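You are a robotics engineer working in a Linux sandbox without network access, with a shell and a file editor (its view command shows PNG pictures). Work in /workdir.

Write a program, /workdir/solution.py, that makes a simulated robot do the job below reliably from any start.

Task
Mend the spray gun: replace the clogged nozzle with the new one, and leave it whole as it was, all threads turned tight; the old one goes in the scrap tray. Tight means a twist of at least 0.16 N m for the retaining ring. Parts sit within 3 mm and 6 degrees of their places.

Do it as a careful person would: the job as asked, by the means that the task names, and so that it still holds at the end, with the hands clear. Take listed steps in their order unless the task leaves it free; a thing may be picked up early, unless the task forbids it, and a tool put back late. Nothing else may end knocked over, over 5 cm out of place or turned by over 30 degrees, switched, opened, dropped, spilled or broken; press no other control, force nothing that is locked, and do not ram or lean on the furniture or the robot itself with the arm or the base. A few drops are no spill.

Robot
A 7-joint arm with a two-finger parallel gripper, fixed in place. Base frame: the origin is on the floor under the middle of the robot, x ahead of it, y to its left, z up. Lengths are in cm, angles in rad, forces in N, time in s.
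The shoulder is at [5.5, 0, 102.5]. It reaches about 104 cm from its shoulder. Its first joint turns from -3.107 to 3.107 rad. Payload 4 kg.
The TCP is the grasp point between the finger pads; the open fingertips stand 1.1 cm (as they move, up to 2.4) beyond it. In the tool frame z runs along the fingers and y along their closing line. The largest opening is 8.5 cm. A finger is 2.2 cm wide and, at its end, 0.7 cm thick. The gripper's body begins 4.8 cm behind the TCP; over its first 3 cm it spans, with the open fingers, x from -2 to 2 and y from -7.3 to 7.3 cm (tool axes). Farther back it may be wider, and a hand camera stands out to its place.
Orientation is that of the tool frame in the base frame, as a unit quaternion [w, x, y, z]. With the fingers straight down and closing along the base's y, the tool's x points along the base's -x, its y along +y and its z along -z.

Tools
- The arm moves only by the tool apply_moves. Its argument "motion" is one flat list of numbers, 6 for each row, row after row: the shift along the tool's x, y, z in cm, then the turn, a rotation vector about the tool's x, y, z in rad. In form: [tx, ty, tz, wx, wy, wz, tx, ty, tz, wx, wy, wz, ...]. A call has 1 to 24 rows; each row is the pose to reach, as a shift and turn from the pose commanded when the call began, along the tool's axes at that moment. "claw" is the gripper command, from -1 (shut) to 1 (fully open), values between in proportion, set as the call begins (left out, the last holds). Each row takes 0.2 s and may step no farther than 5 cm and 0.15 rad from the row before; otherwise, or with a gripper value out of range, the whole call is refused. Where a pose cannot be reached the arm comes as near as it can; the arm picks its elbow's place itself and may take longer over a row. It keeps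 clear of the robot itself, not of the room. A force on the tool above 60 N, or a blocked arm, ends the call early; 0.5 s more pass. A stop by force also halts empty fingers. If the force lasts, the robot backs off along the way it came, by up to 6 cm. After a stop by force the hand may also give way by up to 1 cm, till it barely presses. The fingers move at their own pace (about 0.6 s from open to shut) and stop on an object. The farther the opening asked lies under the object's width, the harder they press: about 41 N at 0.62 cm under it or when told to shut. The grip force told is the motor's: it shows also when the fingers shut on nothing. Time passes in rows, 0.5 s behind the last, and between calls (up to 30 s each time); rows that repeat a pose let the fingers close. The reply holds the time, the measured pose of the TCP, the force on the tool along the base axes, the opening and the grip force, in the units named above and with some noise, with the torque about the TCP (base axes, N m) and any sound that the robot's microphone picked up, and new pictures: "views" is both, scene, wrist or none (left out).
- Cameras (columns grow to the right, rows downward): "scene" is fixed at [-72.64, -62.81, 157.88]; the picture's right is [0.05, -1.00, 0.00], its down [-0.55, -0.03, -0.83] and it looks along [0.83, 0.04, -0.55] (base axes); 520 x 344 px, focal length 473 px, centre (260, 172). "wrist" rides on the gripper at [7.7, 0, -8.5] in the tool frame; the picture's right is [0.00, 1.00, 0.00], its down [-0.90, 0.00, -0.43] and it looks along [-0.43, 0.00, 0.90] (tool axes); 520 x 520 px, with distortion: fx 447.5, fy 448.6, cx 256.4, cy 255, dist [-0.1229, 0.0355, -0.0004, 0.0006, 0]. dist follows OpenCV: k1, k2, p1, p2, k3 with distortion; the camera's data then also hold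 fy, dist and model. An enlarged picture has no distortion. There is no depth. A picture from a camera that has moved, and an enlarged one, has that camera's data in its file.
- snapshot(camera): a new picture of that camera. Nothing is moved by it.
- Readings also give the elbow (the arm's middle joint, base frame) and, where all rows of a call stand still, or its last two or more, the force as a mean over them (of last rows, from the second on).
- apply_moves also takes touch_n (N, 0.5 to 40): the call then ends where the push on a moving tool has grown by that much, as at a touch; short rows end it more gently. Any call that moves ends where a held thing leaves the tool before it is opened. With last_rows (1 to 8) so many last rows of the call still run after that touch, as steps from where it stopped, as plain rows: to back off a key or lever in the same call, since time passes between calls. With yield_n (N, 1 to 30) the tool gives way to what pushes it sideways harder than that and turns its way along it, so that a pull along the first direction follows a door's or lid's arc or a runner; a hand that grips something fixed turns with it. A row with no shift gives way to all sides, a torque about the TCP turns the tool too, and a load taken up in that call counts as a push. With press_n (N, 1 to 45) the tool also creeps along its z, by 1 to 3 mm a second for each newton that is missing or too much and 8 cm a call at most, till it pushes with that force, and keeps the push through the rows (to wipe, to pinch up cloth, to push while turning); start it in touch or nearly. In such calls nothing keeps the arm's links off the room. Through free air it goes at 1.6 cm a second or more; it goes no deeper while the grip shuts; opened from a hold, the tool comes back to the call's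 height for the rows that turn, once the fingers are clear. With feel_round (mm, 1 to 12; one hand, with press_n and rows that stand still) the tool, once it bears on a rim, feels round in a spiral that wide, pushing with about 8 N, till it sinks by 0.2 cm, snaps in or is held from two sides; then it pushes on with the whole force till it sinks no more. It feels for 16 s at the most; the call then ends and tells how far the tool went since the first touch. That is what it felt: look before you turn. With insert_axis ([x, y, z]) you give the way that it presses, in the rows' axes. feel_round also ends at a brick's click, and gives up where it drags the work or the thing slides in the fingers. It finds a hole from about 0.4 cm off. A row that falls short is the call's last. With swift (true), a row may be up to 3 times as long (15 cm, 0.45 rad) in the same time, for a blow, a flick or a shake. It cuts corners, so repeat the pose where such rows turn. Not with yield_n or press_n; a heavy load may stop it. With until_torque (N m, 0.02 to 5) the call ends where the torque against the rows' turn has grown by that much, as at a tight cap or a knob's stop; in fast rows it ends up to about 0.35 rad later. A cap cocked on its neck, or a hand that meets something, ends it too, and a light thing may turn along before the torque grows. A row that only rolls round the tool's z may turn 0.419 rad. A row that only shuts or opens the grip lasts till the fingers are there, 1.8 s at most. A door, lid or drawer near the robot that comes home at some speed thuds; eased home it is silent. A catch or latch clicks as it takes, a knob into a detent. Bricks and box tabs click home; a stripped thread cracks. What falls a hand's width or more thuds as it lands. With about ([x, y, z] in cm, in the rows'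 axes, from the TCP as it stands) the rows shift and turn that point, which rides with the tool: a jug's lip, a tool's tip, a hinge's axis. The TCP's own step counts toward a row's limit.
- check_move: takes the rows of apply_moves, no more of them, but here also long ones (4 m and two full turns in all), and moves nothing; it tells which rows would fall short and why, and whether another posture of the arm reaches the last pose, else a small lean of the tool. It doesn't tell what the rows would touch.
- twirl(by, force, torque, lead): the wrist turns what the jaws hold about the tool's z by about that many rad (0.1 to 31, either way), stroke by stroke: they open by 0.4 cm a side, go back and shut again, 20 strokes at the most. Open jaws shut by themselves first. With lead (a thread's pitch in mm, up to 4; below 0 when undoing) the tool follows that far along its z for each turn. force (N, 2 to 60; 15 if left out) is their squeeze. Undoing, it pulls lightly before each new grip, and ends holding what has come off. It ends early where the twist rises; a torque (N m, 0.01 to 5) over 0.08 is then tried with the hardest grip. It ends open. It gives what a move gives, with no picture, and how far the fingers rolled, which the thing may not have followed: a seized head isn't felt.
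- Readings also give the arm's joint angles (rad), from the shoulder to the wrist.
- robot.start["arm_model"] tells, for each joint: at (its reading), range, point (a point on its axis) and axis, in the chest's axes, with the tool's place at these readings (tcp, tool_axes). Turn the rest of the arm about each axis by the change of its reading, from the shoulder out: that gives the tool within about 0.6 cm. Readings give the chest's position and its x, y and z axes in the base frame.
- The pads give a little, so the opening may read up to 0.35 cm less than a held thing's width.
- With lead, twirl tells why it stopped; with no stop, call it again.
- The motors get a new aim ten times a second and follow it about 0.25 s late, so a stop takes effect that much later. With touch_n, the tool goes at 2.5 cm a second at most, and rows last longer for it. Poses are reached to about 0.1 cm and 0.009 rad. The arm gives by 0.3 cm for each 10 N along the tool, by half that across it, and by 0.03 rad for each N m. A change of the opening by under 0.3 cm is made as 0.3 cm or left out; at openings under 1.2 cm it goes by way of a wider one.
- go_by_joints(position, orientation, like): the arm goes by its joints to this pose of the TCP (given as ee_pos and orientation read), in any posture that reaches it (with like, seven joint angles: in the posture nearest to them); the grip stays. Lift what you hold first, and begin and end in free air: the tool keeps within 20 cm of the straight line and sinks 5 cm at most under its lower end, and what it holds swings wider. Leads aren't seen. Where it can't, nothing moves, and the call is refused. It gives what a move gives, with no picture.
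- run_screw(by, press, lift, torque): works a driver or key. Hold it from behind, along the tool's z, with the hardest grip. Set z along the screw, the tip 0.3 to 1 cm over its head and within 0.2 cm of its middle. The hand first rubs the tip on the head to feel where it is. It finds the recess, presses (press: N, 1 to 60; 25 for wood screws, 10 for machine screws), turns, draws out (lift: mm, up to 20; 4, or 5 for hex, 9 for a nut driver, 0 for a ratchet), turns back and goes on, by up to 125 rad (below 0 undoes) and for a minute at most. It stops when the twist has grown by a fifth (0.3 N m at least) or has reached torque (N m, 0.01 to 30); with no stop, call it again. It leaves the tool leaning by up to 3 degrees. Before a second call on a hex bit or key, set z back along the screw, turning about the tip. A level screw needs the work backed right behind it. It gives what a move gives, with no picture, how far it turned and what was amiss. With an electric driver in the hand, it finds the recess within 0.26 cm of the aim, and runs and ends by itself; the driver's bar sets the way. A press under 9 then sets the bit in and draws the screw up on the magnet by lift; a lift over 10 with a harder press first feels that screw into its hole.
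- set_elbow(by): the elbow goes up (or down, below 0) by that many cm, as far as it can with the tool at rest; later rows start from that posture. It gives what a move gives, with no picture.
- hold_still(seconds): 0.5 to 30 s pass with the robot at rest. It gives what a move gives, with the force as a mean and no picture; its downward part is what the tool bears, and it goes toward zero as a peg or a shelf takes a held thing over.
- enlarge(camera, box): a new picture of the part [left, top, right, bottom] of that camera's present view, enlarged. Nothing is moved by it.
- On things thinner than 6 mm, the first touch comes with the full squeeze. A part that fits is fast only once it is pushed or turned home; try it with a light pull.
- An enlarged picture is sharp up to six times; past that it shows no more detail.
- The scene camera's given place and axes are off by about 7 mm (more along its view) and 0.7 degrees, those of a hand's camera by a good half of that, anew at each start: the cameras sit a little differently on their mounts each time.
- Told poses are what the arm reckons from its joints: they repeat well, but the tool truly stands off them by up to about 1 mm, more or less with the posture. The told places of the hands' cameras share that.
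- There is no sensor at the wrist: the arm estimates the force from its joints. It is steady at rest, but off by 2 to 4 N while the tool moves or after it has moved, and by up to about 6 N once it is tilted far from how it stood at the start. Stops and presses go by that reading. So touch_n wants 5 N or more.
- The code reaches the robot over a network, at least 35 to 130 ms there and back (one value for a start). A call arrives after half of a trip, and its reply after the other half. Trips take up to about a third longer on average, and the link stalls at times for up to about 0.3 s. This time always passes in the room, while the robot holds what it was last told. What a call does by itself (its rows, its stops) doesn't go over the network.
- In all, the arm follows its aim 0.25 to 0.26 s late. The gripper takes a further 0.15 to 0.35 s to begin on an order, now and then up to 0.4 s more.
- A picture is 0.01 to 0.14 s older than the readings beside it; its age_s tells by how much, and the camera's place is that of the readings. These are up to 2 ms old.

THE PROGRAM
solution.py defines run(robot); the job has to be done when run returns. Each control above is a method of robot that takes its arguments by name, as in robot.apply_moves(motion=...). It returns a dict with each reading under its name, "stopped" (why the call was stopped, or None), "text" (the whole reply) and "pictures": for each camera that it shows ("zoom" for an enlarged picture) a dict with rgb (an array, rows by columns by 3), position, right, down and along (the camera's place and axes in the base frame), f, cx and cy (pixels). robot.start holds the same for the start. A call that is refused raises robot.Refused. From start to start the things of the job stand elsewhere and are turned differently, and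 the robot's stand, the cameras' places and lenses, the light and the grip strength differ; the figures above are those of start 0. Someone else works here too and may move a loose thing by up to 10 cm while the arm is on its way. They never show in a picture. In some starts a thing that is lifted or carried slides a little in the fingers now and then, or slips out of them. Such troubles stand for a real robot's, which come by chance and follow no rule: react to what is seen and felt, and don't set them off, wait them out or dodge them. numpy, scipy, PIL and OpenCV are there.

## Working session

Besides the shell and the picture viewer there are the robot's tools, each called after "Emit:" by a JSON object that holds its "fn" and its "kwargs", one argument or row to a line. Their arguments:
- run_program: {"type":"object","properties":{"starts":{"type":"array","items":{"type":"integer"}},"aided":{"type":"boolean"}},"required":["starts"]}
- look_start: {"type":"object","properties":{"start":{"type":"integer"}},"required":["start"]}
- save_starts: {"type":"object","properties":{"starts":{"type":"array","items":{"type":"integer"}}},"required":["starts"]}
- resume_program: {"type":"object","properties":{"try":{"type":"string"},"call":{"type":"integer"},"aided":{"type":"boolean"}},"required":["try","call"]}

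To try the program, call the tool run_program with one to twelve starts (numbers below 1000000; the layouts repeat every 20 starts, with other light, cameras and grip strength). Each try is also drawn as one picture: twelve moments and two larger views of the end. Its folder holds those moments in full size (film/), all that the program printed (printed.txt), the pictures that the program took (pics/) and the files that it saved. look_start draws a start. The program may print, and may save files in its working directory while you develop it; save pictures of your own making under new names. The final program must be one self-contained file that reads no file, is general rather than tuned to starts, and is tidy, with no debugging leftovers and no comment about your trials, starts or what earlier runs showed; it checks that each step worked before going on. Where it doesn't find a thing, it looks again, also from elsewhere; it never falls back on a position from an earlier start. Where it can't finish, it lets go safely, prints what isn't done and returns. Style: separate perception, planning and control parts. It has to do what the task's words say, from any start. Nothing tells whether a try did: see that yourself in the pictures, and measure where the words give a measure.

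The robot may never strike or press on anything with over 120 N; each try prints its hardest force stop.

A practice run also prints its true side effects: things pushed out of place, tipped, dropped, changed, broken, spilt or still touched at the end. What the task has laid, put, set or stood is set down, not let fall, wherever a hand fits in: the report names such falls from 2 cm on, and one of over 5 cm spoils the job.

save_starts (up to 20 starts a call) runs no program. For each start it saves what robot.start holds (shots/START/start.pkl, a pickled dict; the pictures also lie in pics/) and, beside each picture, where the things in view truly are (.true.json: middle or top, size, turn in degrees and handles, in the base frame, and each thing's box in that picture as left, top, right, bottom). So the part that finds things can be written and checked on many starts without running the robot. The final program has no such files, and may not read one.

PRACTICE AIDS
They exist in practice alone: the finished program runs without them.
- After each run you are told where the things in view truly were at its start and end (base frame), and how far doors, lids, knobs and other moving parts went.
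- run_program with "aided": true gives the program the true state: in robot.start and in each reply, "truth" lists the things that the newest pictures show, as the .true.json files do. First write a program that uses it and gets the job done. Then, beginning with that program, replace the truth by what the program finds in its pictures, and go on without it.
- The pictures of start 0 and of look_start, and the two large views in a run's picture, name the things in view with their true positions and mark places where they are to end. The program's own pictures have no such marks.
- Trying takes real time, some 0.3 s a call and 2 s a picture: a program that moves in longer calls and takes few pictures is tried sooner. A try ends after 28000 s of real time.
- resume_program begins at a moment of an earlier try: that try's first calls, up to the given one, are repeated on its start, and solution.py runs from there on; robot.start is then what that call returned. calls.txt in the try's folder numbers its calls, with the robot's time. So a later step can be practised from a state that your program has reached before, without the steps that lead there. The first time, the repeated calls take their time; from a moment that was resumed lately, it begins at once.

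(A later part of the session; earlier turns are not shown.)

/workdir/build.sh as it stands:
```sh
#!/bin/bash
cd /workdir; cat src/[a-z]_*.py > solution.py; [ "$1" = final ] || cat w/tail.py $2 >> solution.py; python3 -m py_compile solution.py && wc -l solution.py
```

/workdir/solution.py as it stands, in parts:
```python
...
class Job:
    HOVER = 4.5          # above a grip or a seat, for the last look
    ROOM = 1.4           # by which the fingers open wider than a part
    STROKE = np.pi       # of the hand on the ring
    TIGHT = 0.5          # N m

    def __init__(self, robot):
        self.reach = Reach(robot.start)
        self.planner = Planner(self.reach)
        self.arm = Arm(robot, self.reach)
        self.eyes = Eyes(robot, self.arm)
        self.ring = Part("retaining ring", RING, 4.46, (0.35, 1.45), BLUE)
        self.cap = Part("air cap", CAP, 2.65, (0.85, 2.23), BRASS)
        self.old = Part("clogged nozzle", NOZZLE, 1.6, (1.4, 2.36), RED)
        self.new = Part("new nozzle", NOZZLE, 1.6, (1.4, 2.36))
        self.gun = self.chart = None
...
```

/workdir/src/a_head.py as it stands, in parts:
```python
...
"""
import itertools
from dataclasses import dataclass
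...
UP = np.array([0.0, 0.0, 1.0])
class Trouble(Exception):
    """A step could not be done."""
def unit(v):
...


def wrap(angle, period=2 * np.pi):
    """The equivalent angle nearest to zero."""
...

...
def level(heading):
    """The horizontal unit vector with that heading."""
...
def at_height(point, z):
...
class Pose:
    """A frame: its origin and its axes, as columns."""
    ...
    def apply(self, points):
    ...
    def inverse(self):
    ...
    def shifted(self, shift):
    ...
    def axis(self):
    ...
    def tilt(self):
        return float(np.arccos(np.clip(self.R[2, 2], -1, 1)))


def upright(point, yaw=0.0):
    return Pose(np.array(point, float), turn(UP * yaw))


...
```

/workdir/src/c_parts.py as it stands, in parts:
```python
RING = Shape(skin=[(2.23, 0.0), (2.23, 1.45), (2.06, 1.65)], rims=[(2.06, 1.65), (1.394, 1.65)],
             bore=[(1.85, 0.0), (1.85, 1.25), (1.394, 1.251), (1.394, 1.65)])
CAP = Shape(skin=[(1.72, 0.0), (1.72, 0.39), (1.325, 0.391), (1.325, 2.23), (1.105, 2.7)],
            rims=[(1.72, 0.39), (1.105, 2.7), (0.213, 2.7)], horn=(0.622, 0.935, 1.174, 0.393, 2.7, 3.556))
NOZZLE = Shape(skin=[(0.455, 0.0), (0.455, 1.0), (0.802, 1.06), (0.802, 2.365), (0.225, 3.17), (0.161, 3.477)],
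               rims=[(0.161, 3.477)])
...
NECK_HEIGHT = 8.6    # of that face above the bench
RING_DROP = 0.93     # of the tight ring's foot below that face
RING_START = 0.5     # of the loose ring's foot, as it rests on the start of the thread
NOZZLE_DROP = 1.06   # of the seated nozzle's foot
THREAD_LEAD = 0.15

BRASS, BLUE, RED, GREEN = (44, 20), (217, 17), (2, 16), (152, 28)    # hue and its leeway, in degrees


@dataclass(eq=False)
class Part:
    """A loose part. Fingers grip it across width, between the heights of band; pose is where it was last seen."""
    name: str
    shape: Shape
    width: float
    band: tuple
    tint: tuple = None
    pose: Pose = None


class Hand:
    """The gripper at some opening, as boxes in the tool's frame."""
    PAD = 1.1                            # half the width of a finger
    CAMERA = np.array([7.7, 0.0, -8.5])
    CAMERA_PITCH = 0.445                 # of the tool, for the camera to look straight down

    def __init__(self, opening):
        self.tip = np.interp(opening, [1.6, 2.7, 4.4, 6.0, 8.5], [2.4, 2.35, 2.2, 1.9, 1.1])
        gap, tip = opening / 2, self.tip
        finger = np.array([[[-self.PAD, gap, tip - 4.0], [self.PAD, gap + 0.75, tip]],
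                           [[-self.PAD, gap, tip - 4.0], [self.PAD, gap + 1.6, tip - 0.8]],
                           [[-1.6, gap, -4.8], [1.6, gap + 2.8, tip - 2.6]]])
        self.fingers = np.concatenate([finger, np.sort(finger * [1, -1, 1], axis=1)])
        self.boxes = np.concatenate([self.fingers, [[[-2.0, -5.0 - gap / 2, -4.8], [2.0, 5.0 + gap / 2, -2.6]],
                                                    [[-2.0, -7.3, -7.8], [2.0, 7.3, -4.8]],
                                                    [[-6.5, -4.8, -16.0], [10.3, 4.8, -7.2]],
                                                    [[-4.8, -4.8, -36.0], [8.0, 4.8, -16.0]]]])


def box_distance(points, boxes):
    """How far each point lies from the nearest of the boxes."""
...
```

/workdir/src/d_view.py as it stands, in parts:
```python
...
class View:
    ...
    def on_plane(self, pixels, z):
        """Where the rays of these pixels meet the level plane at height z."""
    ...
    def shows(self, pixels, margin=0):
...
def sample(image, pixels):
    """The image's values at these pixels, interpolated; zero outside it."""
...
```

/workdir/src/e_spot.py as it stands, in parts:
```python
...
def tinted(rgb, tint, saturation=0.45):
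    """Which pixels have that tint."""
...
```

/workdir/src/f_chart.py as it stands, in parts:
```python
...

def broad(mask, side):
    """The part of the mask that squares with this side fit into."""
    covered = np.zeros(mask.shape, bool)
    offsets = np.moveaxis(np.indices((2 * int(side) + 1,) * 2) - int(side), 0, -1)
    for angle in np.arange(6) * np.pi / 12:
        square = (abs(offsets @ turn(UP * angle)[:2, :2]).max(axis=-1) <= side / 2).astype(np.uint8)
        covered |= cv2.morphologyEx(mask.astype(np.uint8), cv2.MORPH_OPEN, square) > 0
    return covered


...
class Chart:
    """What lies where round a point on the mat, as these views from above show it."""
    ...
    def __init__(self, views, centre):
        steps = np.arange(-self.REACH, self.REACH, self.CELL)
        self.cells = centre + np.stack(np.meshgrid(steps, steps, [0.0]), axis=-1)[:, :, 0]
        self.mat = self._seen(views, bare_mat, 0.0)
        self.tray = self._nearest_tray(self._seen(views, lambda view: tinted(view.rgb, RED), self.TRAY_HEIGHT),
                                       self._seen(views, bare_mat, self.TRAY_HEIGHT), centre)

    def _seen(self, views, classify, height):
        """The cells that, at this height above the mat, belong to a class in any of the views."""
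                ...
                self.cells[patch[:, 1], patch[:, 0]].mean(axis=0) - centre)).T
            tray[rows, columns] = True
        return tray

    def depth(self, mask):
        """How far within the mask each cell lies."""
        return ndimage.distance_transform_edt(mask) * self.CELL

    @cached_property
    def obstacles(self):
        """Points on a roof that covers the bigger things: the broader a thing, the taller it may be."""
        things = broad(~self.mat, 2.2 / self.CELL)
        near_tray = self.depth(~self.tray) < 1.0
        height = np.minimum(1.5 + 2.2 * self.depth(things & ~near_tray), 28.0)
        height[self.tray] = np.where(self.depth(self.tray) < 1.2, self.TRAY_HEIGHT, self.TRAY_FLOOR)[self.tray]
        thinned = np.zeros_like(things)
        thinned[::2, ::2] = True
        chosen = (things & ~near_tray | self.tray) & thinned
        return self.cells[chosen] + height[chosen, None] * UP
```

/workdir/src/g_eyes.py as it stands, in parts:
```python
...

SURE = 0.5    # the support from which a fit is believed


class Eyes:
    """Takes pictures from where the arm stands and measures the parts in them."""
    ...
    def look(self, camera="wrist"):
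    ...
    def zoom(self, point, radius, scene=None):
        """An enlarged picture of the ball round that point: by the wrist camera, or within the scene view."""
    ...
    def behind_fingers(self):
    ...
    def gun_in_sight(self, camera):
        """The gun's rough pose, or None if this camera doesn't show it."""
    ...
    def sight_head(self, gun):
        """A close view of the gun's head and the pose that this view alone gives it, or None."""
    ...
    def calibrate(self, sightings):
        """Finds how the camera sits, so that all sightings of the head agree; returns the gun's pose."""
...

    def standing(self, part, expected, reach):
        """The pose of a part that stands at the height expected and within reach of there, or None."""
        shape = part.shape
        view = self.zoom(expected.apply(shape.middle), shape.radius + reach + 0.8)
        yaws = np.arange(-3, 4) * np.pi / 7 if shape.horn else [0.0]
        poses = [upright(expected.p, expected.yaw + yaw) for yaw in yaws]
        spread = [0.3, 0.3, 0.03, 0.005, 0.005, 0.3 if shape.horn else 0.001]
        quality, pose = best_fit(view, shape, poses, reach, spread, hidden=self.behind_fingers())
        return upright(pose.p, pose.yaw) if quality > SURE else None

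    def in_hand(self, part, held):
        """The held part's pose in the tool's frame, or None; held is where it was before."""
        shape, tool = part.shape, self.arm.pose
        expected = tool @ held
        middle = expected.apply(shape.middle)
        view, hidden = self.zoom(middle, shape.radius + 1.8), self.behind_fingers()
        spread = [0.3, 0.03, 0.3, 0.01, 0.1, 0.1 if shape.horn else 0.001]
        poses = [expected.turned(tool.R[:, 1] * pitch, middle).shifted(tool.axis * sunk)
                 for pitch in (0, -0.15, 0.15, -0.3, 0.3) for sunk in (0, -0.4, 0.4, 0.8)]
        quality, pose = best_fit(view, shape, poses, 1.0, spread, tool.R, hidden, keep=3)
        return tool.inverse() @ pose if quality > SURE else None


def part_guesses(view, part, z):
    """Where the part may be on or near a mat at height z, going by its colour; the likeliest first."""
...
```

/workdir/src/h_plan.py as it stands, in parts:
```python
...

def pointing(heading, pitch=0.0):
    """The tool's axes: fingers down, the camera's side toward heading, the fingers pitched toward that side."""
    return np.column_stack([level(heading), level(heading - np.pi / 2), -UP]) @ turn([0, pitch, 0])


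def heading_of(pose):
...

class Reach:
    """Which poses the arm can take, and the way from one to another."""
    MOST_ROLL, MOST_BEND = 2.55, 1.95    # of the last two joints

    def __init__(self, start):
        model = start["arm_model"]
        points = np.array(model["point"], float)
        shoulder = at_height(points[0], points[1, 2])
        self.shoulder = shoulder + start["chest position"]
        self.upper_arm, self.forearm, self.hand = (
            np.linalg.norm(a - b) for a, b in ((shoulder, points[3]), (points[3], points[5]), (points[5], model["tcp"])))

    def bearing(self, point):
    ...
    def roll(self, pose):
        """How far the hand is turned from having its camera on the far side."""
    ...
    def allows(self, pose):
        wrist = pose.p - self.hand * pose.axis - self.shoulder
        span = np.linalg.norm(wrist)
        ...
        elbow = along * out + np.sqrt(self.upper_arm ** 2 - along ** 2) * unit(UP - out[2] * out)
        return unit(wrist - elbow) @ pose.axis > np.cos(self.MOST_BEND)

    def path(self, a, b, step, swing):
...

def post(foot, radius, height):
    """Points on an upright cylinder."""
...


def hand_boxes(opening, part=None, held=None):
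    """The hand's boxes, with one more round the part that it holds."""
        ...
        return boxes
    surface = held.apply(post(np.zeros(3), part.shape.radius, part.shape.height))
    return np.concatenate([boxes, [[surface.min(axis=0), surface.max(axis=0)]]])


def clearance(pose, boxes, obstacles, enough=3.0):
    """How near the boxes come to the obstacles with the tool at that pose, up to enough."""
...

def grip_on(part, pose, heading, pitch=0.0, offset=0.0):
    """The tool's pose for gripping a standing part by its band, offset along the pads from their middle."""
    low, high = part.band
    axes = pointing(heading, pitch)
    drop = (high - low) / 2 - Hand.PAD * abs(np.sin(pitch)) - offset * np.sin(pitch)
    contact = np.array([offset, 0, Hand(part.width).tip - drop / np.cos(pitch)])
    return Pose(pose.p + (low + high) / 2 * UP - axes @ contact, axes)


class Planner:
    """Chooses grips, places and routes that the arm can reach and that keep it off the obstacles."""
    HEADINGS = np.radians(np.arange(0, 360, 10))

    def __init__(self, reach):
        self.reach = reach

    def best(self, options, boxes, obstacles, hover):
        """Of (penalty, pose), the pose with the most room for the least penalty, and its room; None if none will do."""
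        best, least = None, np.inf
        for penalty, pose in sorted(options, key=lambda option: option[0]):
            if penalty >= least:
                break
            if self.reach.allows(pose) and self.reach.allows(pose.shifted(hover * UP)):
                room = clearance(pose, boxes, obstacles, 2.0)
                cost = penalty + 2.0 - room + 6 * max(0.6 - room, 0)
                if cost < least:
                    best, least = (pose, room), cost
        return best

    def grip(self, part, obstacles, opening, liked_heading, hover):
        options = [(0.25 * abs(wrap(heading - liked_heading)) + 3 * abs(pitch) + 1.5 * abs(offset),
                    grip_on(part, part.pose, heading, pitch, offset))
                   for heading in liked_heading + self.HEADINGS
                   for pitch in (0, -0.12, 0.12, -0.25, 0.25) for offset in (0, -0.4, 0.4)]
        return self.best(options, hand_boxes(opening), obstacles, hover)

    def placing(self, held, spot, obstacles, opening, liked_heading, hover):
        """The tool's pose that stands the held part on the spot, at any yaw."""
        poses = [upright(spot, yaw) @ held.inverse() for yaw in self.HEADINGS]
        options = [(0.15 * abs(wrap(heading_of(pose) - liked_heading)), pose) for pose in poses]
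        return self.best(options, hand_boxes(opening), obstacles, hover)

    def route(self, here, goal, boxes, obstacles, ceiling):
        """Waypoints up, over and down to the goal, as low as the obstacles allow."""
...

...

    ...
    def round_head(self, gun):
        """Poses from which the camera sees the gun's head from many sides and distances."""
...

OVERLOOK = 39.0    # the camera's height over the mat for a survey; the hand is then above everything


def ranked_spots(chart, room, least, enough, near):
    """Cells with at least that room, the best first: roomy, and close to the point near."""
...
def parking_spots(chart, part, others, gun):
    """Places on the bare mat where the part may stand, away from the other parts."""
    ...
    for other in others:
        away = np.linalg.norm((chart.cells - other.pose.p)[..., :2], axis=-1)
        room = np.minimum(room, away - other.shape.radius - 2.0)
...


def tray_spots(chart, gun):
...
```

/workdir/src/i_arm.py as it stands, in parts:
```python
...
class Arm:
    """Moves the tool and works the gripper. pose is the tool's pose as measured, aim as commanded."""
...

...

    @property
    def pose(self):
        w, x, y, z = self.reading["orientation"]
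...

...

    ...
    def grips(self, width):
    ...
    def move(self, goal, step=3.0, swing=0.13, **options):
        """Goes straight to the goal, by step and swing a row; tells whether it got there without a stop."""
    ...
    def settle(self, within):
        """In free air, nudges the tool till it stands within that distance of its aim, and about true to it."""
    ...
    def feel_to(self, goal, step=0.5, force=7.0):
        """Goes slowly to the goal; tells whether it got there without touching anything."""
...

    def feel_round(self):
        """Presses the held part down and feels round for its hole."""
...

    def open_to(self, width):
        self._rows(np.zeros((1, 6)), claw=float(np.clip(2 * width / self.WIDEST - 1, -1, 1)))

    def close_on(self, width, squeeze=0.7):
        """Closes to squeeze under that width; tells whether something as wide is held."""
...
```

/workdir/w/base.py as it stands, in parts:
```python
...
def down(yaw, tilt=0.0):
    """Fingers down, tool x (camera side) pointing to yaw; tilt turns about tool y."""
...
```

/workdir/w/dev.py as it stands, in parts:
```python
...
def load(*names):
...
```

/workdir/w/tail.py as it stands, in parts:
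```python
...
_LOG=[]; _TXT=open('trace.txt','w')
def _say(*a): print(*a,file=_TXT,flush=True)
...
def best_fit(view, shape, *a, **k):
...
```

View /workdir/w/m.png

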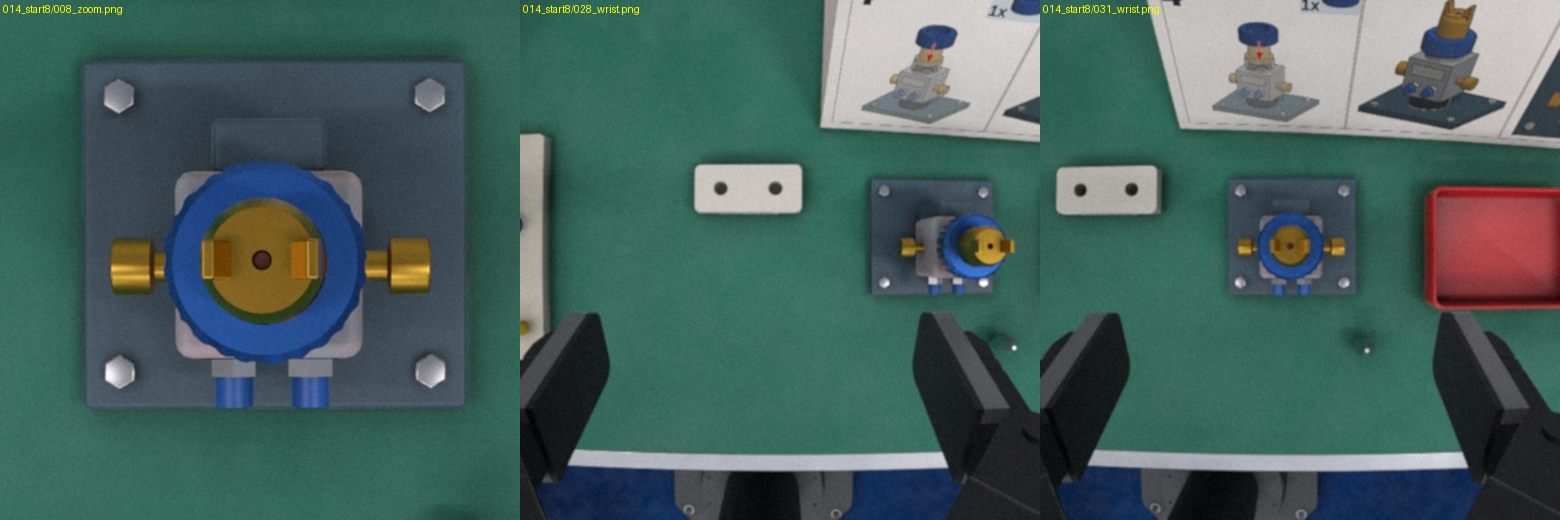

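```bash
cd /workdir && cp -r src w/src_old1 && python3 - <<'E'
import re
def sub(path, old, new):
    s=open(path).read(); assert s.count(old)==1,(path,old,s.count(old)); open(path,'w').write(s.replace(old,new))

sub('src/a_head.py','''        return float(np.arccos(np.clip(self.R[2, 2], -1, 1)))
''','''        return float(np.arccos(np.clip(self.R[2, 2], -1, 1)))

    @property
    def lying(self):
        return self.tilt > np.pi / 4
''')

sub('src/c_parts.py','''@dataclass(eq=False)
class Part:
    """A loose part. Fingers grip it across width, between the heights of band; pose is where it was last seen."""
    name: str
    shape: Shape
    width: float
    band: tuple
    tint: tuple = None
    pose: Pose = None
''','''SURE = 0.5    # the share of a shape's edges that a picture has to bear out


@dataclass(eq=False)
class Part:
    """A loose part: what it is like, and what is known of where it is."""
    name: str
    shape: Shape
    width: float               # across which it is gripped,
    band: tuple                # between these heights above its foot
    drop: float                # of its foot below the neck's top, when it is put on the gun
    entry: float               # the height above that at which it has to be lined up
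    tint: tuple = None
    leans: tuple = (0.22,)     # the tilts at which it may come to rest after a fall
    sure: float = SURE
    pose: Pose = None          # where it was last
    found: bool = False        # whether it is taken to be there still
    upset: bool = False        # whether it may have fallen

    @property
    def middle(self):
        return self.pose.apply(self.shape.middle)

    def lies_at(self, pose):
        """Notes the outcome of looking for the part: its pose, or None."""
        self.found = pose is not None
        self.upset |= not self.found and self.pose is not None
        self.pose = pose or self.pose


def gun_parts():
    """The ring, the cap, the clogged nozzle, and the new one, which mirrors what is round it."""
    nozzle = dict(shape=NOZZLE, width=1.6, band=(1.4, 2.36), drop=NOZZLE_DROP, entry=1.5, leans=(0.3, np.pi / 2))
    return (Part("retaining ring", RING, width=4.46, band=(0.35, 1.45), drop=RING_START, entry=2.3, tint=BLUE),
            Part("air cap", CAP, width=2.65, band=(0.85, 2.23), drop=0.0, entry=2.9, tint=BRASS),
            Part("clogged nozzle", tint=RED, **nozzle), Part("new nozzle", sure=0.4, **nozzle))
''')
sub('src/c_parts.py','''in degrees


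SURE''','''in degrees
SURE''')
sub('src/g_eyes.py','''SURE = 0.5    # the support from which a fit is believed


''','')
s=open('src/g_eyes.py').read()
a=s.index('    def standing('); b=s.index('    def in_hand(')
s=s[:a]+'''    def locate(self, part, expected, reach):
        """The part's pose, if it is within reach of the expected one; else None."""
        shape, hidden = part.shape, self.behind_fingers()
        middle = expected.apply(shape.middle)
        view = self.zoom(middle, shape.radius + reach + 0.8 + 1.5 * part.upset)
        yaws = expected.yaw + (np.arange(-3, 4) * np.pi / 7 if shape.horn else np.zeros(1))
        spin = 0.3 if shape.horn else 0.001
        quality, pose = 0.0, None
        if expected.tilt < 0.01:
            poses = [upright(expected.p, yaw) for yaw in yaws]
            quality, pose = best_fit(view, shape, poses, reach, [0.3, 0.3, 0.03, 0.005, 0.005, spin], hidden=hidden)
            pose = upright(pose.p, pose.yaw)
        if part.upset:
            poses = fallen_poses(view, part, middle, yaws)
            fallen = best_fit(view, shape, poses, reach + 1.0, [0.5, 0.5, 0.5, 0.15, 0.15, 0.3], hidden=hidden, keep=6)
            if fallen[0] > quality + 0.08:
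                quality, pose = fallen
        return pose if quality > part.sure else None

'''+s[b:]
s=s.replace('''        return tool.inverse() @ pose if quality > SURE else None
''','''        return tool.inverse() @ pose if quality > part.sure else None

    def ground_is(self, kind, spot, radius, boxes):
        """Whether what can be seen of the ground round the spot, past these boxes in the tool's frame, is of that kind."""
        view, points = self.look(), post(spot, radius, 0.0)
        sight = points + np.linspace(0, 0.8, 30)[:, None, None] * (view.camera.p - points)
        pixels = view.pixels(points[(box_distance(self.arm.pose.inverse().apply(sight), boxes) > 0.2).all(axis=0)])
        seen = sample(kind(view).astype(np.float32), pixels[view.shows(pixels)]) if len(pixels) else []
        return len(seen) < 10 or np.mean(seen) > 0.8


def fallen_poses(view, part, middle, yaws):
    """The ways in which the part may lean or lie, on the line of sight through that point."""
    tips = [np.zeros(3)] + [lean * level(heading) for lean in part.leans
                            for heading in np.linspace(0, 2 * np.pi, 6 + int(8 * lean), endpoint=False)]
    middles = [view.on_plane(view.pixels(middle), middle[2] + rise) for rise in (-0.9, 0.0, 0.8, 1.6)]
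    return [upright(point - part.shape.middle, yaw).turned(tip, point) for point in middles for tip in tips for yaw in yaws]
''')
open('src/g_eyes.py','w').write(s)

# post() moves to the models
s=open('src/h_plan.py').read()
a=s.index('def post('); b=s.index('def hand_boxes(')
post=s[a:b]; s=s[:a]+s[b:]
open('src/c_parts.py','a').write('\n\n'+post.rstrip()+'\n')
s=s.replace('''    surface = held.apply(post(np.zeros(3), part.shape.radius, part.shape.height))
''','''    surface = held.apply(part.hull)
''')
a=s.index('def grip_on('); b=s.index('    def route(')
s=s[:a]+'''def grip_on(part, pose, heading, pitch=0.0, offset=0.0):
    """The tool's pose for gripping the part by its band, offset along the pads from their middle."""
    low, high = part.band
    axes = pointing(heading, pitch)
    depth = part.width / 2 - 0.2 if pose.lying else (high - low) / 2    # of the fingertips under the band's middle
    overlap = (depth - Hand.PAD * abs(np.sin(pitch)) - offset * np.sin(pitch)) / np.cos(pitch)
    contact = np.array([offset, 0, Hand(part.width).tip - overlap])
    return Pose(pose.apply((low + high) / 2 * UP) - axes @ contact, axes)


def squared_up(part, held):
    """The part's pose in the tool's frame once the jaws have set it parallel to their pads."""
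    return held.turned(np.cross(held.axis, unit(held.axis * [1, 0, 1])), held.apply(part.shape.middle))


def standing_on(spot):
    """The ways to stand a part on the spot, each with its penalty."""
    return [(0.0, upright(spot, yaw)) for yaw in HEADINGS]


def lying_on(spot, part, held, liked):
    """The ways to lay the held part on the spot, each with its penalty; its top is to point along liked."""
    pitch = np.arctan(held.axis[2] / (held.axis[0] or 1e-9))
    attitudes = [pointing(heading, pitch) @ held.R for heading in HEADINGS]
    return [(3 * (1 - axes[:, 2] @ liked), Pose(spot + part.width / 2 * UP - axes @ part.shape.middle, axes))
            for axes in attitudes]


def search_pattern(count):
    """Level shifts that cover a disc evenly, from its middle outward."""
    return [0.05 * np.sqrt(k) * level(2.4 * k) for k in range(1, count + 1)]


class Planner:
    """Chooses grips, places and routes that the arm can reach and that keep it off the obstacles."""

    def __init__(self, reach):
        self.reach = reach

    def workable(self, pose):
        return Hand.PITCHES[0] < pitch_of(pose) < Hand.PITCHES[1] and all(
            self.reach.allows(pose.shifted(rise * UP)) for rise in (0, HOVER))

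    def best(self, options, part, obstacles):
        """Of (penalty, pose), the pose with the most room for the least penalty, and its room; None if none will do."""
        best, least, boxes = None, np.inf, hand_boxes(part.width + PLAY)
        for penalty, pose in sorted(options, key=lambda option: option[0]):
            if penalty >= least:
                break
            if self.workable(pose):
                room = clearance(pose, boxes, obstacles, 2.0)
                cost = penalty + 2.0 - room + 6 * max(0.6 - room, 0)
                if cost < least:
                    best, least = (pose, room), cost
        return best

    def grip(self, part, obstacles, liked_heading, goals):
        """The tool's pose for taking the part, if possible so that it can be brought to one of the goals; or None.

        A lying part is best taken aslant from the side of its top, for then the hand can stand it up.
        """
        if part.pose.lying:
            top = np.arctan2(*part.pose.axis[1::-1])
            ways = [(0.0, top + np.pi, 0.87, -0.7), (0.5, top, -0.7, 0.65)]
            ways += [(2.5 + abs(pitch), top + half, pitch, -pitch) for half in (0, np.pi) for pitch in (0, -0.3, 0.3)]
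        else:
            ways = [(0.25 * abs(wrap(swing)) + 3 * abs(pitch) + 1.5 * abs(offset), liked_heading + swing, pitch, offset)
                    for swing in HEADINGS for pitch in (0, -0.12, 0.12, -0.25, 0.25) for offset in (0, -0.4, 0.4)]
        options = [(penalty, grip_on(part, part.pose, *way)) for penalty, *way in ways]
        if goals and not part.pose.lying:
            carries = [goal @ part.pose.inverse() for goal in goals]
            options = [(penalty + 6 * (not any(self.workable(carry @ pose) for carry in carries)), pose)
                       for penalty, pose in options]
        plan = self.best(options, part, obstacles)
        return plan and plan[0]

    def placing(self, part, held, options, obstacles, liked_heading):
        """Of (penalty, pose of the part), the best to bring the held part to with room to let go; or None."""
        tools = [(penalty, pose @ held.inverse()) for penalty, pose in options]
        plan = self.best([(penalty + 0.15 * abs(wrap(heading_of(tool) - liked_heading)), tool)
                          for penalty, tool in tools], part, obstacles)
        return plan[0] @ held if plan and plan[1] > 0.8 else None

'''+s[b:]
s=s.replace('''

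OVERLOOK = 39.0    # the camera's height over the mat for a survey; the hand is then above everything
''','')
s=s.replace('''def pointing(''','''HOVER = 4.5        # above a grip or a seat, for the last look
PLAY = 1.4         # by which the fingers open wider than a part
OVERLOOK = 39.0    # the camera's height over the mat for a survey; the hand is then above everything
HEADINGS = np.radians(np.arange(0, 360, 10))


def pointing(''')
s=s.replace('''class Reach:''','''def pitch_of(pose):
    return np.arctan2(pose.R[2, 0], -pose.R[2, 2])


class Reach:''')
s=s.replace('''    MOST_ROLL, MOST_BEND = 2.55, 1.95    # of the last two joints
''','''    MOST_ROLL, BENDS = 2.55, (0.35, 1.95)    # of the last two joints
''').replace('''        return unit(wrist - elbow) @ pose.axis > np.cos(self.MOST_BEND)
''','''        return self.BENDS[0] < np.arccos(unit(wrist - elbow) @ pose.axis) < self.BENDS[1]
''')
s=s.replace('''other.pose.p)[..., :2]''','''other.middle)[..., :2]''')
open('src/h_plan.py','w').write(s)
sub('src/c_parts.py','''    @property
    def middle(self):''','''    @cached_property
    def hull(self):
        return post(np.zeros(3), self.shape.radius, self.shape.height)

    @property
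    def middle(self):''')
sub('src/c_parts.py','''to look straight down
''','''to look straight down
    PITCHES = (-0.8, 1.0)                # between which the hand's body stays above its fingertips
''')
sub('src/f_chart.py','''def broad(''','''def tray_red(view):
    return tinted(view.rgb, RED)


def broad(''')
sub('src/f_chart.py','''self._seen(views, lambda view: tinted(view.rgb, RED), self.TRAY_HEIGHT)''','''self._seen(views, tray_red, self.TRAY_HEIGHT)''')
s=open('src/i_arm.py').read()
a=s.index('    def feel_round('); b=s.index('    def open_to(')
open('src/i_arm.py','w').write(s[:a]+s[b:])
E
cat > src/j_job.py <<'E'


# ======================================================================================
# The job
# ======================================================================================

class Job:
    TRIES = 5            # for each part on each of its ways
    ROLL = -0.8          # of the hand, when it works at the gun
    STROKE = np.pi       # of the hand on the ring
    TIGHT = 0.35         # N m; the ring needs 0.16, and the reading is rough

    def __init__(self, robot):
        self.reach = Reach(robot.start)
        self.planner = Planner(self.reach)
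        self.arm = Arm(robot, self.reach)
        self.eyes = Eyes(robot, self.arm)
        self.ring, self.cap, self.old, self.new = self.parts = gun_parts()
        self.gun = self.chart = None
        self.fixtures = np.zeros((0, 3))
        self.load = self.held = None    # the part in the fingers, and its pose in the tool's frame

    # ---- getting about ---------------------------------------------------------------

    @property
    def mat(self):
        return self.gun.p[2] - NECK_HEIGHT

    def on_gun(self, part):
        return np.linalg.norm((part.middle - self.gun.p)[:2]) < 1.0

    def on_bench(self, but=None):
        """The parts that are known to be on the bench."""
        return [part for part in self.parts if part.found and part is not but and not self.on_gun(part)]

    def obstacles(self, parts):
        return np.concatenate([self.fixtures] + [part.pose.apply(part.hull) for part in parts])

    def check(self, arrived=True):
        """Raises if the load is gone or the last move was stopped."""
        if self.load and not self.arm.grips(self.load.width):
            raise Trouble(f"the {self.load.name} slipped out of the fingers")
        if not arrived:
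            raise Trouble(f"the arm was stopped: {self.arm.reading['stopped']}")

    def travel(self, goal):
        boxes = hand_boxes(self.arm.opening, self.load, self.held)
        obstacles = self.obstacles([part for part in self.parts if part.found])
        route = self.planner.route(self.arm.aim, goal, boxes, obstacles, self.mat + 32)
        if route is None:
            raise Trouble("there is no clear way for the hand")
        for before, waypoint in zip([self.arm.aim] + route, route):
            if np.linalg.norm(waypoint.p - before.p) > 0.01 or not np.allclose(waypoint.R, before.R, atol=0.001):
                self.check(self.arm.move(waypoint))
        self.arm.settle(0.2)
        self.check()

    def rise(self, by=HOVER):
        self.check(self.arm.move(self.arm.aim.shifted(by * UP), 1.5))

    def overlook(self, station):
        """Brings the camera over the mat, that far along the bench from the gun; tells whether it can."""
        point = at_height(self.gun.p, self.mat) + station * level(self.gun.yaw)
        pose = self.planner.overlook(point, self.gun.yaw + np.pi / 2)
        if pose is not None:
            self.travel(pose)
        return pose is not None

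    # ---- finding things --------------------------------------------------------------

    def find_gun(self):
        """Finds the gun from afar, then from above."""
        start = self.arm.pose
        for swing in (0.0, 0.5, -0.5, 1.0, -1.0):
            if swing:
                self.arm.move(start.turned(swing * UP, self.reach.shoulder))
            self.gun = self.eyes.gun_in_sight("scene") or self.eyes.gun_in_sight("wrist")
            if self.gun:
                break
        else:
            raise Trouble("the spray gun is nowhere to be seen")
        self.arm.open_to(Arm.WIDEST)
        for station in (0, 10, -10):
            gun = self.overlook(station) and self.eyes.gun_in_sight("wrist")
            if gun:
                self.gun = gun
                return self.measure_gun()
        raise Trouble("the spray gun is not where it seemed to be")

    def measure_gun(self):
        """Measures the gun's head, and the wrist camera's seat, from close by."""
        sightings = []
        for pose in self.planner.round_head(self.gun):
            self.travel(pose)
            sighting = self.eyes.sight_head(self.gun)
            if sighting:
                sightings.append(sighting)
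        if len(sightings) < 3:
            raise Trouble("the gun's head could not be measured")
        self.gun = self.eyes.calibrate(sightings)
        for part, drop in ((self.ring, RING_DROP), (self.cap, 0.0), (self.old, NOZZLE_DROP)):
            part.lies_at(self.gun.shifted(-drop * UP))
        self.chart_bench([])

    def chart_bench(self, views):
        """Notes the obstacles: the gun's body, and what else the views show apart from the loose parts."""
        foot = at_height(self.gun.p, self.mat)
        self.fixtures = np.concatenate([post(foot, 4.4, NECK_HEIGHT - 2.5), post(foot, 2.6, NECK_HEIGHT - 1.2)])
        if views:
            self.chart = Chart(views, foot)
            points = self.chart.obstacles
            for centre in [foot] + [part.middle for part in self.on_bench()]:
                points = points[np.linalg.norm((points - centre)[:, :2], axis=1) > 4.0]
            self.fixtures = np.concatenate([self.fixtures, points])

    def survey(self, wanted=None):
        """Charts the bench afresh and looks for the wanted part; looks farther afield if it or the tray is missing."""
        views = []
        if self.load is None:
            self.arm.open_to(Arm.WIDEST)
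        for stations in ((14, 0, -14), (-26, -7, 7, 26)):
            for station in stations:
                if self.overlook(station):
                    views.append(self.eyes.look())
                    if wanted and not wanted.found:
                        wanted.lies_at(self.spot(wanted, views[-1]))
            self.chart_bench(views)
            if self.chart and self.chart.tray.any() and (wanted is None or wanted.found):
                return
        raise Trouble(f"the {wanted.name if wanted and not wanted.found else 'scrap tray'} is nowhere to be seen")

    def spot(self, part, view):
        """The part's pose, if a close look bears out one of the places that the view suggests; else None."""
        points = part_guesses(view, part, self.mat)
        if part.pose is not None:
            points = sorted((point for point in points if np.linalg.norm((point - part.middle)[:2]) < 20),
                            key=lambda point: np.linalg.norm(point - part.middle))
        places = [upright(at_height(point, self.mat), part.pose.yaw if part.pose else 0.0) for point in points[:4]]
        if part.pose is not None and view.shows(view.pixels(part.middle), 30):
            places.append(part.pose)
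        return next(filter(None, (self.eyes.locate(part, place, 1.5) for place in places)), None)

    # ---- taking parts ----------------------------------------------------------------

    def take(self, part, goals):
        """Gets the part upright into the fingers; a part that lies is stood up on the mat first."""
        for _ in range(12):
            if self.load is None:
                if not part.found:
                    self.survey(part)
                self.pick(part, goals)
            elif self.held.axis[2] > -0.85:
                self.park()
            else:
                return
        raise Trouble(f"the {part.name} could not be taken")

    def pick(self, part, goals):
        """Grips and lifts the part if a last look from just above shows it where it was; else notes where it is."""
        grip = self.planner.grip(part, self.obstacles(self.on_bench(but=part)), self.gun_heading(self.ROLL), goals)
        if grip is None:
            raise Trouble(f"the {part.name} is out of reach")
        self.arm.open_to(part.width + PLAY)
        self.travel(grip.shifted(HOVER * UP))
        expected, threaded = part.pose, part is self.ring and self.on_gun(part)
        if part.upset or not threaded:
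            part.lies_at(self.eyes.locate(part, expected, 1.5))
        shift = part.pose.p - expected.p
        if not part.found or np.linalg.norm(shift) > 0.6 or np.linalg.norm(part.pose.axis - expected.axis) > 0.12:
            return
        if threaded:
            self.unscrew_ring()
        else:
            self.arm.move(grip.shifted(shift + HOVER * UP))
            self.arm.settle(0.1)
            if not self.arm.feel_to(grip.shifted(shift)):
                self.rise(0.3)
            if abs(self.arm.pose.p[2] - grip.p[2] - shift[2]) > 0.4 or not self.arm.close_on(part.width):
                part.upset = True
                raise Trouble(f"the fingers missed the {part.name}")
        self.load, self.held, part.found = part, squared_up(part, self.arm.pose.inverse() @ part.pose), False
        self.check(self.arm.feel_to(self.arm.aim.shifted(HOVER * UP), force=20))

    def gun_heading(self, roll):
        return self.reach.bearing(self.gun.p) + roll

    # ---- leaving parts ---------------------------------------------------------------

    def hold_over(self, target):
        """Brings the load over the target pose, seeing how it sits in the fingers; returns the tool's pose there."""
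        for _ in range(3):
            self.travel((target @ self.held.inverse()).shifted(HOVER * UP))
            before, seen = self.held, self.eyes.in_hand(self.load, self.held)
            self.held = seen or before
            change = before.inverse() @ self.held
            if seen and np.linalg.norm(change.p) < 0.3 and change.tilt < 0.1:
                break
        tool = target @ self.held.inverse()
        self.check(self.arm.move(tool.shifted(HOVER * UP)))
        return tool

    def lower(self, tool, entry):
        """Lowers the load till it bears on something; returns how far above the tool's pose that is.

        At the height entry it is lined up closely.
        """
        arm = self.arm
        if arm.feel_to(tool.shifted(entry * UP)):
            arm.settle(0.06)
            if arm.feel_to(tool.shifted(0.4 * UP), step=0.2):
                arm.feel_to(tool.shifted(-0.6 * UP), step=0.1)
        self.check()
        return arm.pose.p[2] - tool.p[2]

    def release(self):
        part, self.load = self.load, None
        pose = self.arm.pose @ self.held
        part.lies_at(pose if pose.lying else upright(pose.p, pose.yaw))
        part.upset = pose.lying
        self.arm.open_to(part.width + PLAY)
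        self.rise()

    def set_down(self, spots, ground):
        """Stands the load on the first of the spots that leaves the hand room; lays it there if it was taken so."""
        part, obstacles, heading = self.load, self.obstacles(self.on_bench()), heading_of(self.arm.pose)
        ways = itertools.chain(
            (standing_on(spot) for spot in spots[:150]),
            (lying_on(spot, part, self.held, -level(self.reach.bearing(spot) + 0.8)) for spot in spots[:150]))
        target = next(filter(None, (self.planner.placing(part, self.held, way, obstacles, heading) for way in ways)), None)
        if target is None:
            raise Trouble(f"there is no room for the {part.name}")
        tool = self.hold_over(target)
        spot = at_height(target.apply(part.shape.middle), spots[0][2])
        boxes = np.concatenate([Hand(part.width).fingers, hand_boxes(part.width, part, self.held)[-1:]])
        if not self.eyes.ground_is(ground, spot, part.shape.radius + 1.2, boxes) or abs(self.lower(tool, 1.0)) > 0.55:
            raise Trouble(f"the place for the {part.name} is not as it was")
        self.release()
        part.pose = part.pose.shifted((target.p[2] - part.pose.p[2]) * UP)

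    def park(self):
        self.set_down(parking_spots(self.chart, self.load, self.on_bench(), self.gun), bare_mat)

    def scrap(self):
        self.set_down(tray_spots(self.chart, self.gun), tray_red)

    def seat(self, options):
        """Lowers the load onto the gun, in the best of these poses; where it catches, tries close by."""
        part = self.load
        target = self.planner.placing(part, self.held, options, np.zeros((0, 3)), self.gun_heading(self.ROLL))
        if target is None:
            raise Trouble(f"the {part.name} cannot be held over the gun")
        for shifts in np.split(np.array(search_pattern(24)), 4):
            tool = self.hold_over(target)
            height = self.lower(tool, part.entry)
            for shift in shifts:
                if height > 0.3:
                    self.rise(0.3)
                    height = self.lower(tool.shifted(shift), height + 0.4)
            if height <= 0.3:
                return target
            self.rise(HOVER - height)
        raise Trouble(f"the {part.name} does not go home")

    def fit(self, options):
        """Puts the nozzle or the cap on the gun, lets go, and sees that it sits right."""
        part, target = self.load, self.seat(options)
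        self.release()
        part.lies_at(self.eyes.locate(part, target, 0.6))
        off = target.inverse() @ part.pose
        if not part.found or np.linalg.norm(off.p) > 0.22 or abs(off.yaw) > 0.05:
            raise Trouble(f"the {part.name} does not sit right")

    # ---- the ring's thread -----------------------------------------------------------

    def grip_ring(self, roll, squeeze):
        """Opens the fingers, turns the hand to this roll and grips the ring on the gun."""
        self.arm.open_to(self.ring.width + PLAY)
        grip = grip_on(self.ring, self.ring.pose, self.gun_heading(roll))
        if self.arm.aim.p[2] > grip.p[2] + 1.0:
            self.travel(grip.shifted(HOVER * UP))
            self.check(self.arm.feel_to(grip))
        else:
            self.check(self.arm.move(grip))
        self.arm.settle(0.1)
        if not self.arm.close_on(self.ring.width, squeeze):
            self.ring.upset = True
            raise Trouble("the fingers missed the retaining ring")

    def turn_ring(self, angle, **options):
        """Turns the gripped ring anticlockwise along its thread; tells whether it went all the way."""
        before = heading_of(self.arm.pose)
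        through = self.arm.roll(angle, THREAD_LEAD * angle / (2 * np.pi), **options)
        turned = angle / 2 + wrap(heading_of(self.arm.pose) - before - angle / 2)
        height = max(self.ring.pose.p[2] + THREAD_LEAD * turned / (2 * np.pi), self.gun.p[2] - RING_DROP)
        self.ring.pose = upright(at_height(self.gun.p, height))
        return through

    def unscrew_ring(self):
        """Undoes the ring stroke by stroke, till a light pull lifts it; ends gripping it."""
        for _ in range(14):
            self.grip_ring(-self.STROKE / 2, 0.7)
            self.check(self.turn_ring(self.STROKE))
            before = self.arm.pose
            self.arm.move(self.arm.aim.shifted(0.35 * UP))
            risen = self.arm.pose.p[2] - before.p[2]
            if risen > 0.25:
                self.ring.pose = self.ring.pose.shifted(risen * UP)
                return
        raise Trouble("the retaining ring does not come off")

    def screw_ring(self):
        """Puts the held ring over the cap, runs it down its thread till the twist rises, and tightens it."""
        self.seat(standing_on(self.cap.pose.p - RING_START * UP))
        self.load, self.ring.upset = None, False
        self.ring.lies_at(upright(self.gun.p - RING_START * UP))
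        for _ in range(20):
            self.grip_ring(self.STROKE / 2, 0.4)
            if not self.turn_ring(-self.STROKE, swing=0.15, until_torque=0.2) and self.tighten_ring():
                if self.ring.pose.p[2] > self.gun.p[2] - RING_DROP + 0.1:
                    raise Trouble("the retaining ring jams on its way down")
                return self.rise()
        raise Trouble("the retaining ring does not come tight")

    def tighten_ring(self):
        """Turns the ring on in small steps, and lets go; tells whether it was tight by then.

        The twist's reading drifts as the arm moves, so what counts is how far it falls as the fingers open.
        """
        self.arm.open_to(self.ring.width + 0.6)
        slack = self.arm.twist
        self.arm.close_on(self.ring.width)
        for _ in range(16):
            if self.arm.twist - slack < self.TIGHT + 0.15:
                self.turn_ring(-0.03)
        loaded = self.arm.twist
        self.arm.open_to(self.ring.width + PLAY)
        return loaded - self.arm.twist > self.TIGHT

    # ---- mishaps ---------------------------------------------------------------------

    def back_off(self):
        """Gets the hand clear after a mishap, and notes where a load that is gone will have come down."""
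        part = self.load
        if part and not self.arm.grips(part.width):
            self.load, part.pose, part.upset = None, self.arm.pose @ self.held, True
            ground = self.gun.p[2] - part.drop if self.on_gun(part) else self.mat
            part.lies_at(upright(at_height(part.middle, ground), part.pose.yaw))
        if self.load is None:
            self.arm.open_to(self.arm.opening + PLAY + 0.7)
        self.arm.feel_to(self.arm.aim.shifted(HOVER * UP), force=20)

    def let_go(self):
        """Gives up: sets down what is still held, and takes the hand away."""
        with contextlib.suppress(Trouble):
            self.back_off()
            if self.load:
                self.park()
        if self.load:
            self.arm.feel_to(self.arm.aim.shifted((self.mat - self.arm.aim.p[2]) * UP))
            self.arm.open_to(self.load.width + PLAY)
        self.arm.feel_to(self.arm.aim.shifted(2 * HOVER * UP), force=20)

    # ---- the steps -------------------------------------------------------------------

    def carry(self, part, deliver, goals=()):
        """Takes the part, so that it can be brought to one of the goals, and delivers it; starts over on a mishap."""
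        for attempt in range(self.TRIES):
            try:
                if attempt:
                    self.back_off()
                    self.survey()
                self.take(part, goals)
                return deliver()
            except Trouble as trouble:
                print(f"Mishap: {trouble}.")
        raise Trouble(f"the {part.name} could not be brought to its place")

    def scrap_old_nozzle(self):
        goals = [pose for spot in tray_spots(self.chart, self.gun)[:1] for _, pose in standing_on(spot)[::3]]
        self.carry(self.old, self.scrap, goals)

    def fit_new_nozzle(self):
        self.carry(self.new, lambda: self.fit(standing_on(self.gun.p - NOZZLE_DROP * UP)))

    def close_gun(self):
        """Puts the cap on as it stood and the ring over it; does so again if the head then looks wrong."""
        cap_poses = [(0.0, self.gun), (3.0, upright(self.gun.p, self.gun.yaw + np.pi))]
        for attempt in range(3):
            if attempt:
                self.carry(self.ring, self.park)
            self.carry(self.cap, lambda: self.fit(cap_poses), [self.gun])
            self.carry(self.ring, self.screw_ring)
            if self.head_is_right():
                return self.rise(8)
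        raise Trouble("the gun's head does not sit right")

    def head_is_right(self):
        for pose in self.planner.round_head(self.gun)[::-1]:
            self.travel(pose)
            sighting = self.eyes.sight_head(self.gun)
            if sighting:
                off = self.gun.inverse() @ sighting[1]
                if np.linalg.norm(off.p[:2]) < 0.25 and abs(off.yaw) < 0.08:
                    return True
        return False

    def steps(self):
        return [("find the gun", self.find_gun),
                ("find the new nozzle and the scrap tray", lambda: self.survey(self.new)),
                ("take the retaining ring off", lambda: self.carry(self.ring, self.park)),
                ("take the air cap off", lambda: self.carry(self.cap, self.park)),
                ("put the clogged nozzle in the scrap tray", self.scrap_old_nozzle),
                ("fit the new nozzle", self.fit_new_nozzle),
                ("put the air cap back and tighten the ring", self.close_gun)]


def run(robot):
    job = Job(robot)
    steps = job.steps()
    try:
        while steps:
            steps[0][1]()
            steps.pop(0)
        print("Done: the gun has its new nozzle and is tight; the clogged nozzle is in the scrap tray.")
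    except (Trouble, robot.Refused) as trouble:
        print(f"Stopped: {trouble}. Not done: {'; '.join(name for name, _ in steps)}.")
        with contextlib.suppress(robot.Refused):
            job.let_go()
E
sed -i 's/^import itertools/import contextlib\nimport itertools/' src/a_head.py
cat >> w/tail.py <<'E'
_tr=Job.tighten_ring
def _tighten(self):
    ok=_tr(self); T=[l[2]['moment'][2] for l in _LOG[-2:]]; _say('     TIGHT',ok,round(T[0]-T[1],2),round(self.gun.p[2]-self.ring.pose.p[2],2)); return ok
Job.tighten_ring=_tighten
_gi=Eyes.ground_is
def _ground(self,*a):
    ok=_gi(self,*a); _say('     GROUND',ok); return ok
Eyes.ground_is=_ground
E
cat > w/brief.py <<'E'
import sys,re,glob,os
for run in sys.argv[1:]:
  for f in sorted(glob.glob(f'/workdir/runs/{run}/trace.txt')):
    out=[]; gun=None; last=None
    for l in open(f):
        w=l.split()
        if not w: continue
        if w[0].isdigit(): last=w
        if w[0]=='GUN': gun=eval(re.search(r'p=(\[.*?\])',l)[1])
        if w[0]=='FIT' and float(w[2])<0.6: out.append(f'{w[1][2]}?{w[2]}@{last[0]}')
        if w[0]=='FIT' and gun and ('fit/locate' in last[2] or 'head_is' in last[2]):
            p=eval(re.search(r'p=(\[.*?\])',l)[1])
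            out.append(f"{w[1][2]}({p[0]-gun[0]:+.2f},{p[1]-gun[1]:+.2f}"+(f",{w[-1][4:]})" if w[1][2]!='N' else ')'))
        if w[0]=='HELD':
            c=eval(re.search(r'change (\[.*?\])',l)[1])
            if max(map(abs,c))>0.2 or float(w[-2])>3: out.append(f'slid-{w[1][:3]}')
        if w[0]=='LOWER' and abs(float(w[-1]))>0.2: out.append(f'{w[1][:3]}:{w[-1]}')
        if w[0]=='TIGHT': out.append(f'T{w[2]}' if w[1]=='True' or float(w[2])>0.15 else 't')
        if w[0]=='GROUND' and w[1]!='True': out.append(f'GROUND@{last[0]}')
        if 'held thing left' in l: out.append(f'DROP@{w[0]}')
        if 'out of reach' in l: out.append(f'REACH@{w[0]}')
        if 'stopped in row' in l and 'lower' not in l and 'turn_ring' not in l and 'held thing' not in l: out.append(f'STOP@{w[0]}')
    T=open(f).read()
    print(f.split('/')[-2],' '.join(out),'| looks',T.count('survey/look'),'calls',last[0])
E
./build.sh
```

```text
1502 solution.py
```

```bash
cd /workdir && sed -i 's/entry=2.3/entry=3.3/' src/c_parts.py && ./build.sh
```

```text
1502 solution.py
```

Emit:
{"fn": "run_program", "kwargs": {
  "starts": [0,6,3,19],
  "aided": true
}}

```text
start 0: the program ran to its end; ended at 495 s after 283 calls; force stops 0; side effects: none; picture: runs/015_start0/film.png
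truly, at the start (base frame, cm): new nozzle middle [39.1, -49.7, 75.7], turned 118.0 degrees; air cap middle [30.4, -61.5, 84.4], turned -135.0 degrees; retaining ring middle [30.4, -61.5, 82.5], turned -135.0 degrees; scrap tray top [17.7, -74.2, 74.4], turned -135.0 degrees
truly, at the end (base frame, cm): new nozzle middle [30.4, -61.6, 83.2], turned 78.0 degrees; air cap middle [30.4, -61.5, 84.4], turned -135.0 degrees; retaining ring middle [30.4, -61.5, 82.5], turned -39.0 degrees; clogged nozzle middle [19.4, -72.7, 76.1], turned -150.0 degrees; scrap tray top [17.7, -74.3, 74.4], turned -135.0 degrees; leaflet middle [37.4, -80.5, 87.3], turned -135.0 degrees; scrap tray middle [17.7, -74.3, 75.5], turned -135.0 degrees; masking cap middle [50.8, -31.2, 76.6], turned -135.0 degrees; medium masking plug middle [57.9, -36.8, 76.1], turned -135.0 degrees
Done: the gun has its new nozzle and is tight; the clogged nozzle is in the scrap tray.

start 6: the program ran to its end; ended at 478 s after 279 calls; force stops 0; side effects: none; picture: runs/015_start6/film.png
truly, at the start (base frame, cm): new nozzle middle [18.4, -51.1, 75.7], turned 53.0 degrees; air cap middle [33.9, -50.9, 84.4], turned -135.0 degrees; retaining ring middle [33.9, -50.9, 82.5], turned -135.0 degrees; scrap tray top [21.2, -63.6, 74.4], turned -135.0 degrees; leaflet middle [49.4, -61.3, 87.3], turned -139.0 degrees; masking cap middle [54.4, -20.6, 76.6], turned -135.0 degrees; scrap tray middle [21.2, -63.6, 75.5], turned -135.0 degrees; masking cap middle [59.4, -20.5, 76.6], turned -135.0 degrees; medium masking plug middle [61.4, -26.2, 76.1], turned -135.0 degrees
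truly, at the end (base frame, cm): new nozzle middle [33.9, -50.9, 83.2], turned 53.0 degrees; air cap middle [33.9, -50.9, 84.4], turned -136.0 degrees; retaining ring middle [33.9, -50.9, 82.5], turned -16.0 degrees; clogged nozzle middle [22.9, -61.9, 76.1], turned -160.0 degrees; scrap tray top [21.2, -63.6, 74.4], turned -135.0 degrees; leaflet middle [49.4, -61.3, 87.3], turned -139.0 degrees; scrap tray middle [21.2, -63.6, 75.5], turned -135.0 degrees; masking cap middle [54.4, -20.6, 76.6], turned -135.0 degrees; medium masking plug middle [61.4, -26.2, 76.1], turned -135.0 degrees; masking cap middle [59.4, -20.5, 76.6], turned -135.0 degrees
Done: the gun has its new nozzle and is tight; the clogged nozzle is in the scrap tray.

start 3: the program ran to its end; ended at 441 s after 239 calls; force stops 0; side effects: none; picture: runs/015_start3/film.png
truly, at the start (base frame, cm): new nozzle middle [26.1, -33.0, 75.7], turned 165.0 degrees; air cap middle [30.4, -40.3, 84.4], turned -135.0 degrees; retaining ring middle [30.4, -40.3, 82.5], turned -135.0 degrees; scrap tray top [17.7, -53.0, 74.4], turned -135.0 degrees; scrap tray middle [17.7, -53.0, 75.5], turned -135.0 degrees; leaflet middle [39.3, -61.9, 87.3], turned -129.0 degrees
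truly, at the end (base frame, cm): new nozzle middle [30.4, -40.3, 83.2], turned 124.0 degrees; air cap middle [30.5, -40.3, 84.4], turned -135.0 degrees; retaining ring middle [30.4, -40.3, 82.5], turned -175.0 degrees; clogged nozzle middle [18.4, -51.3, 76.1], turned -71.0 degrees; scrap tray top [17.7, -53.0, 74.4], turned -135.0 degrees; leaflet middle [39.3, -61.9, 87.3], turned -129.0 degrees; scrap tray middle [17.7, -53.0, 75.5], turned -135.0 degrees; medium masking plug middle [57.9, -15.6, 76.1], turned -135.0 degrees
Done: the gun has its new nozzle and is tight; the clogged nozzle is in the scrap tray.

start 19: the program ran to its end; ended at 463 s after 253 calls; force stops 0; side effects: none; picture: runs/015_start19/film.png
truly, at the start (base frame, cm): new nozzle middle [20.1, -72.1, 75.7], turned 146.0 degrees; air cap middle [23.3, -54.5, 84.4], turned -135.0 degrees; retaining ring middle [23.3, -54.5, 82.5], turned -135.0 degrees; scrap tray top [10.6, -67.2, 74.4], turned -135.0 degrees; masking cap middle [43.8, -24.1, 76.6], turned -135.0 degrees; masking cap middle [48.8, -24.1, 76.6], turned -135.0 degrees; masking cap middle [48.9, -19.0, 76.6], turned -135.0 degrees; medium masking plug middle [50.8, -29.8, 76.1], turned -135.0 degrees; medium masking plug middle [54.5, -26.1, 76.1], turned -135.0 degrees; large masking plug middle [56.2, -31.5, 76.1], turned -135.0 degrees; leaflet middle [46.6, -61.7, 87.3], turned -139.0 degrees
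truly, at the end (base frame, cm): new nozzle middle [23.4, -54.4, 83.2], turned 97.0 degrees; air cap middle [23.4, -54.5, 84.4], turned -135.0 degrees; retaining ring middle [23.3, -54.5, 82.5], turned -38.0 degrees; clogged nozzle middle [12.3, -65.4, 76.1], turned -149.0 degrees; scrap tray top [10.6, -67.2, 74.4], turned -135.0 degrees; leaflet middle [46.6, -61.7, 87.3], turned -139.0 degrees; scrap tray middle [10.6, -67.2, 75.5], turned -135.0 degrees; masking cap middle [43.8, -24.1, 76.6], turned -135.0 degrees; medium masking plug middle [50.8, -29.8, 76.1], turned -135.0 degrees; masking cap middle [48.8, -24.1, 76.6], turned -135.0 degrees
Done: the gun has its new nozzle and is tight; the clogged nozzle is in the scrap tray.
```

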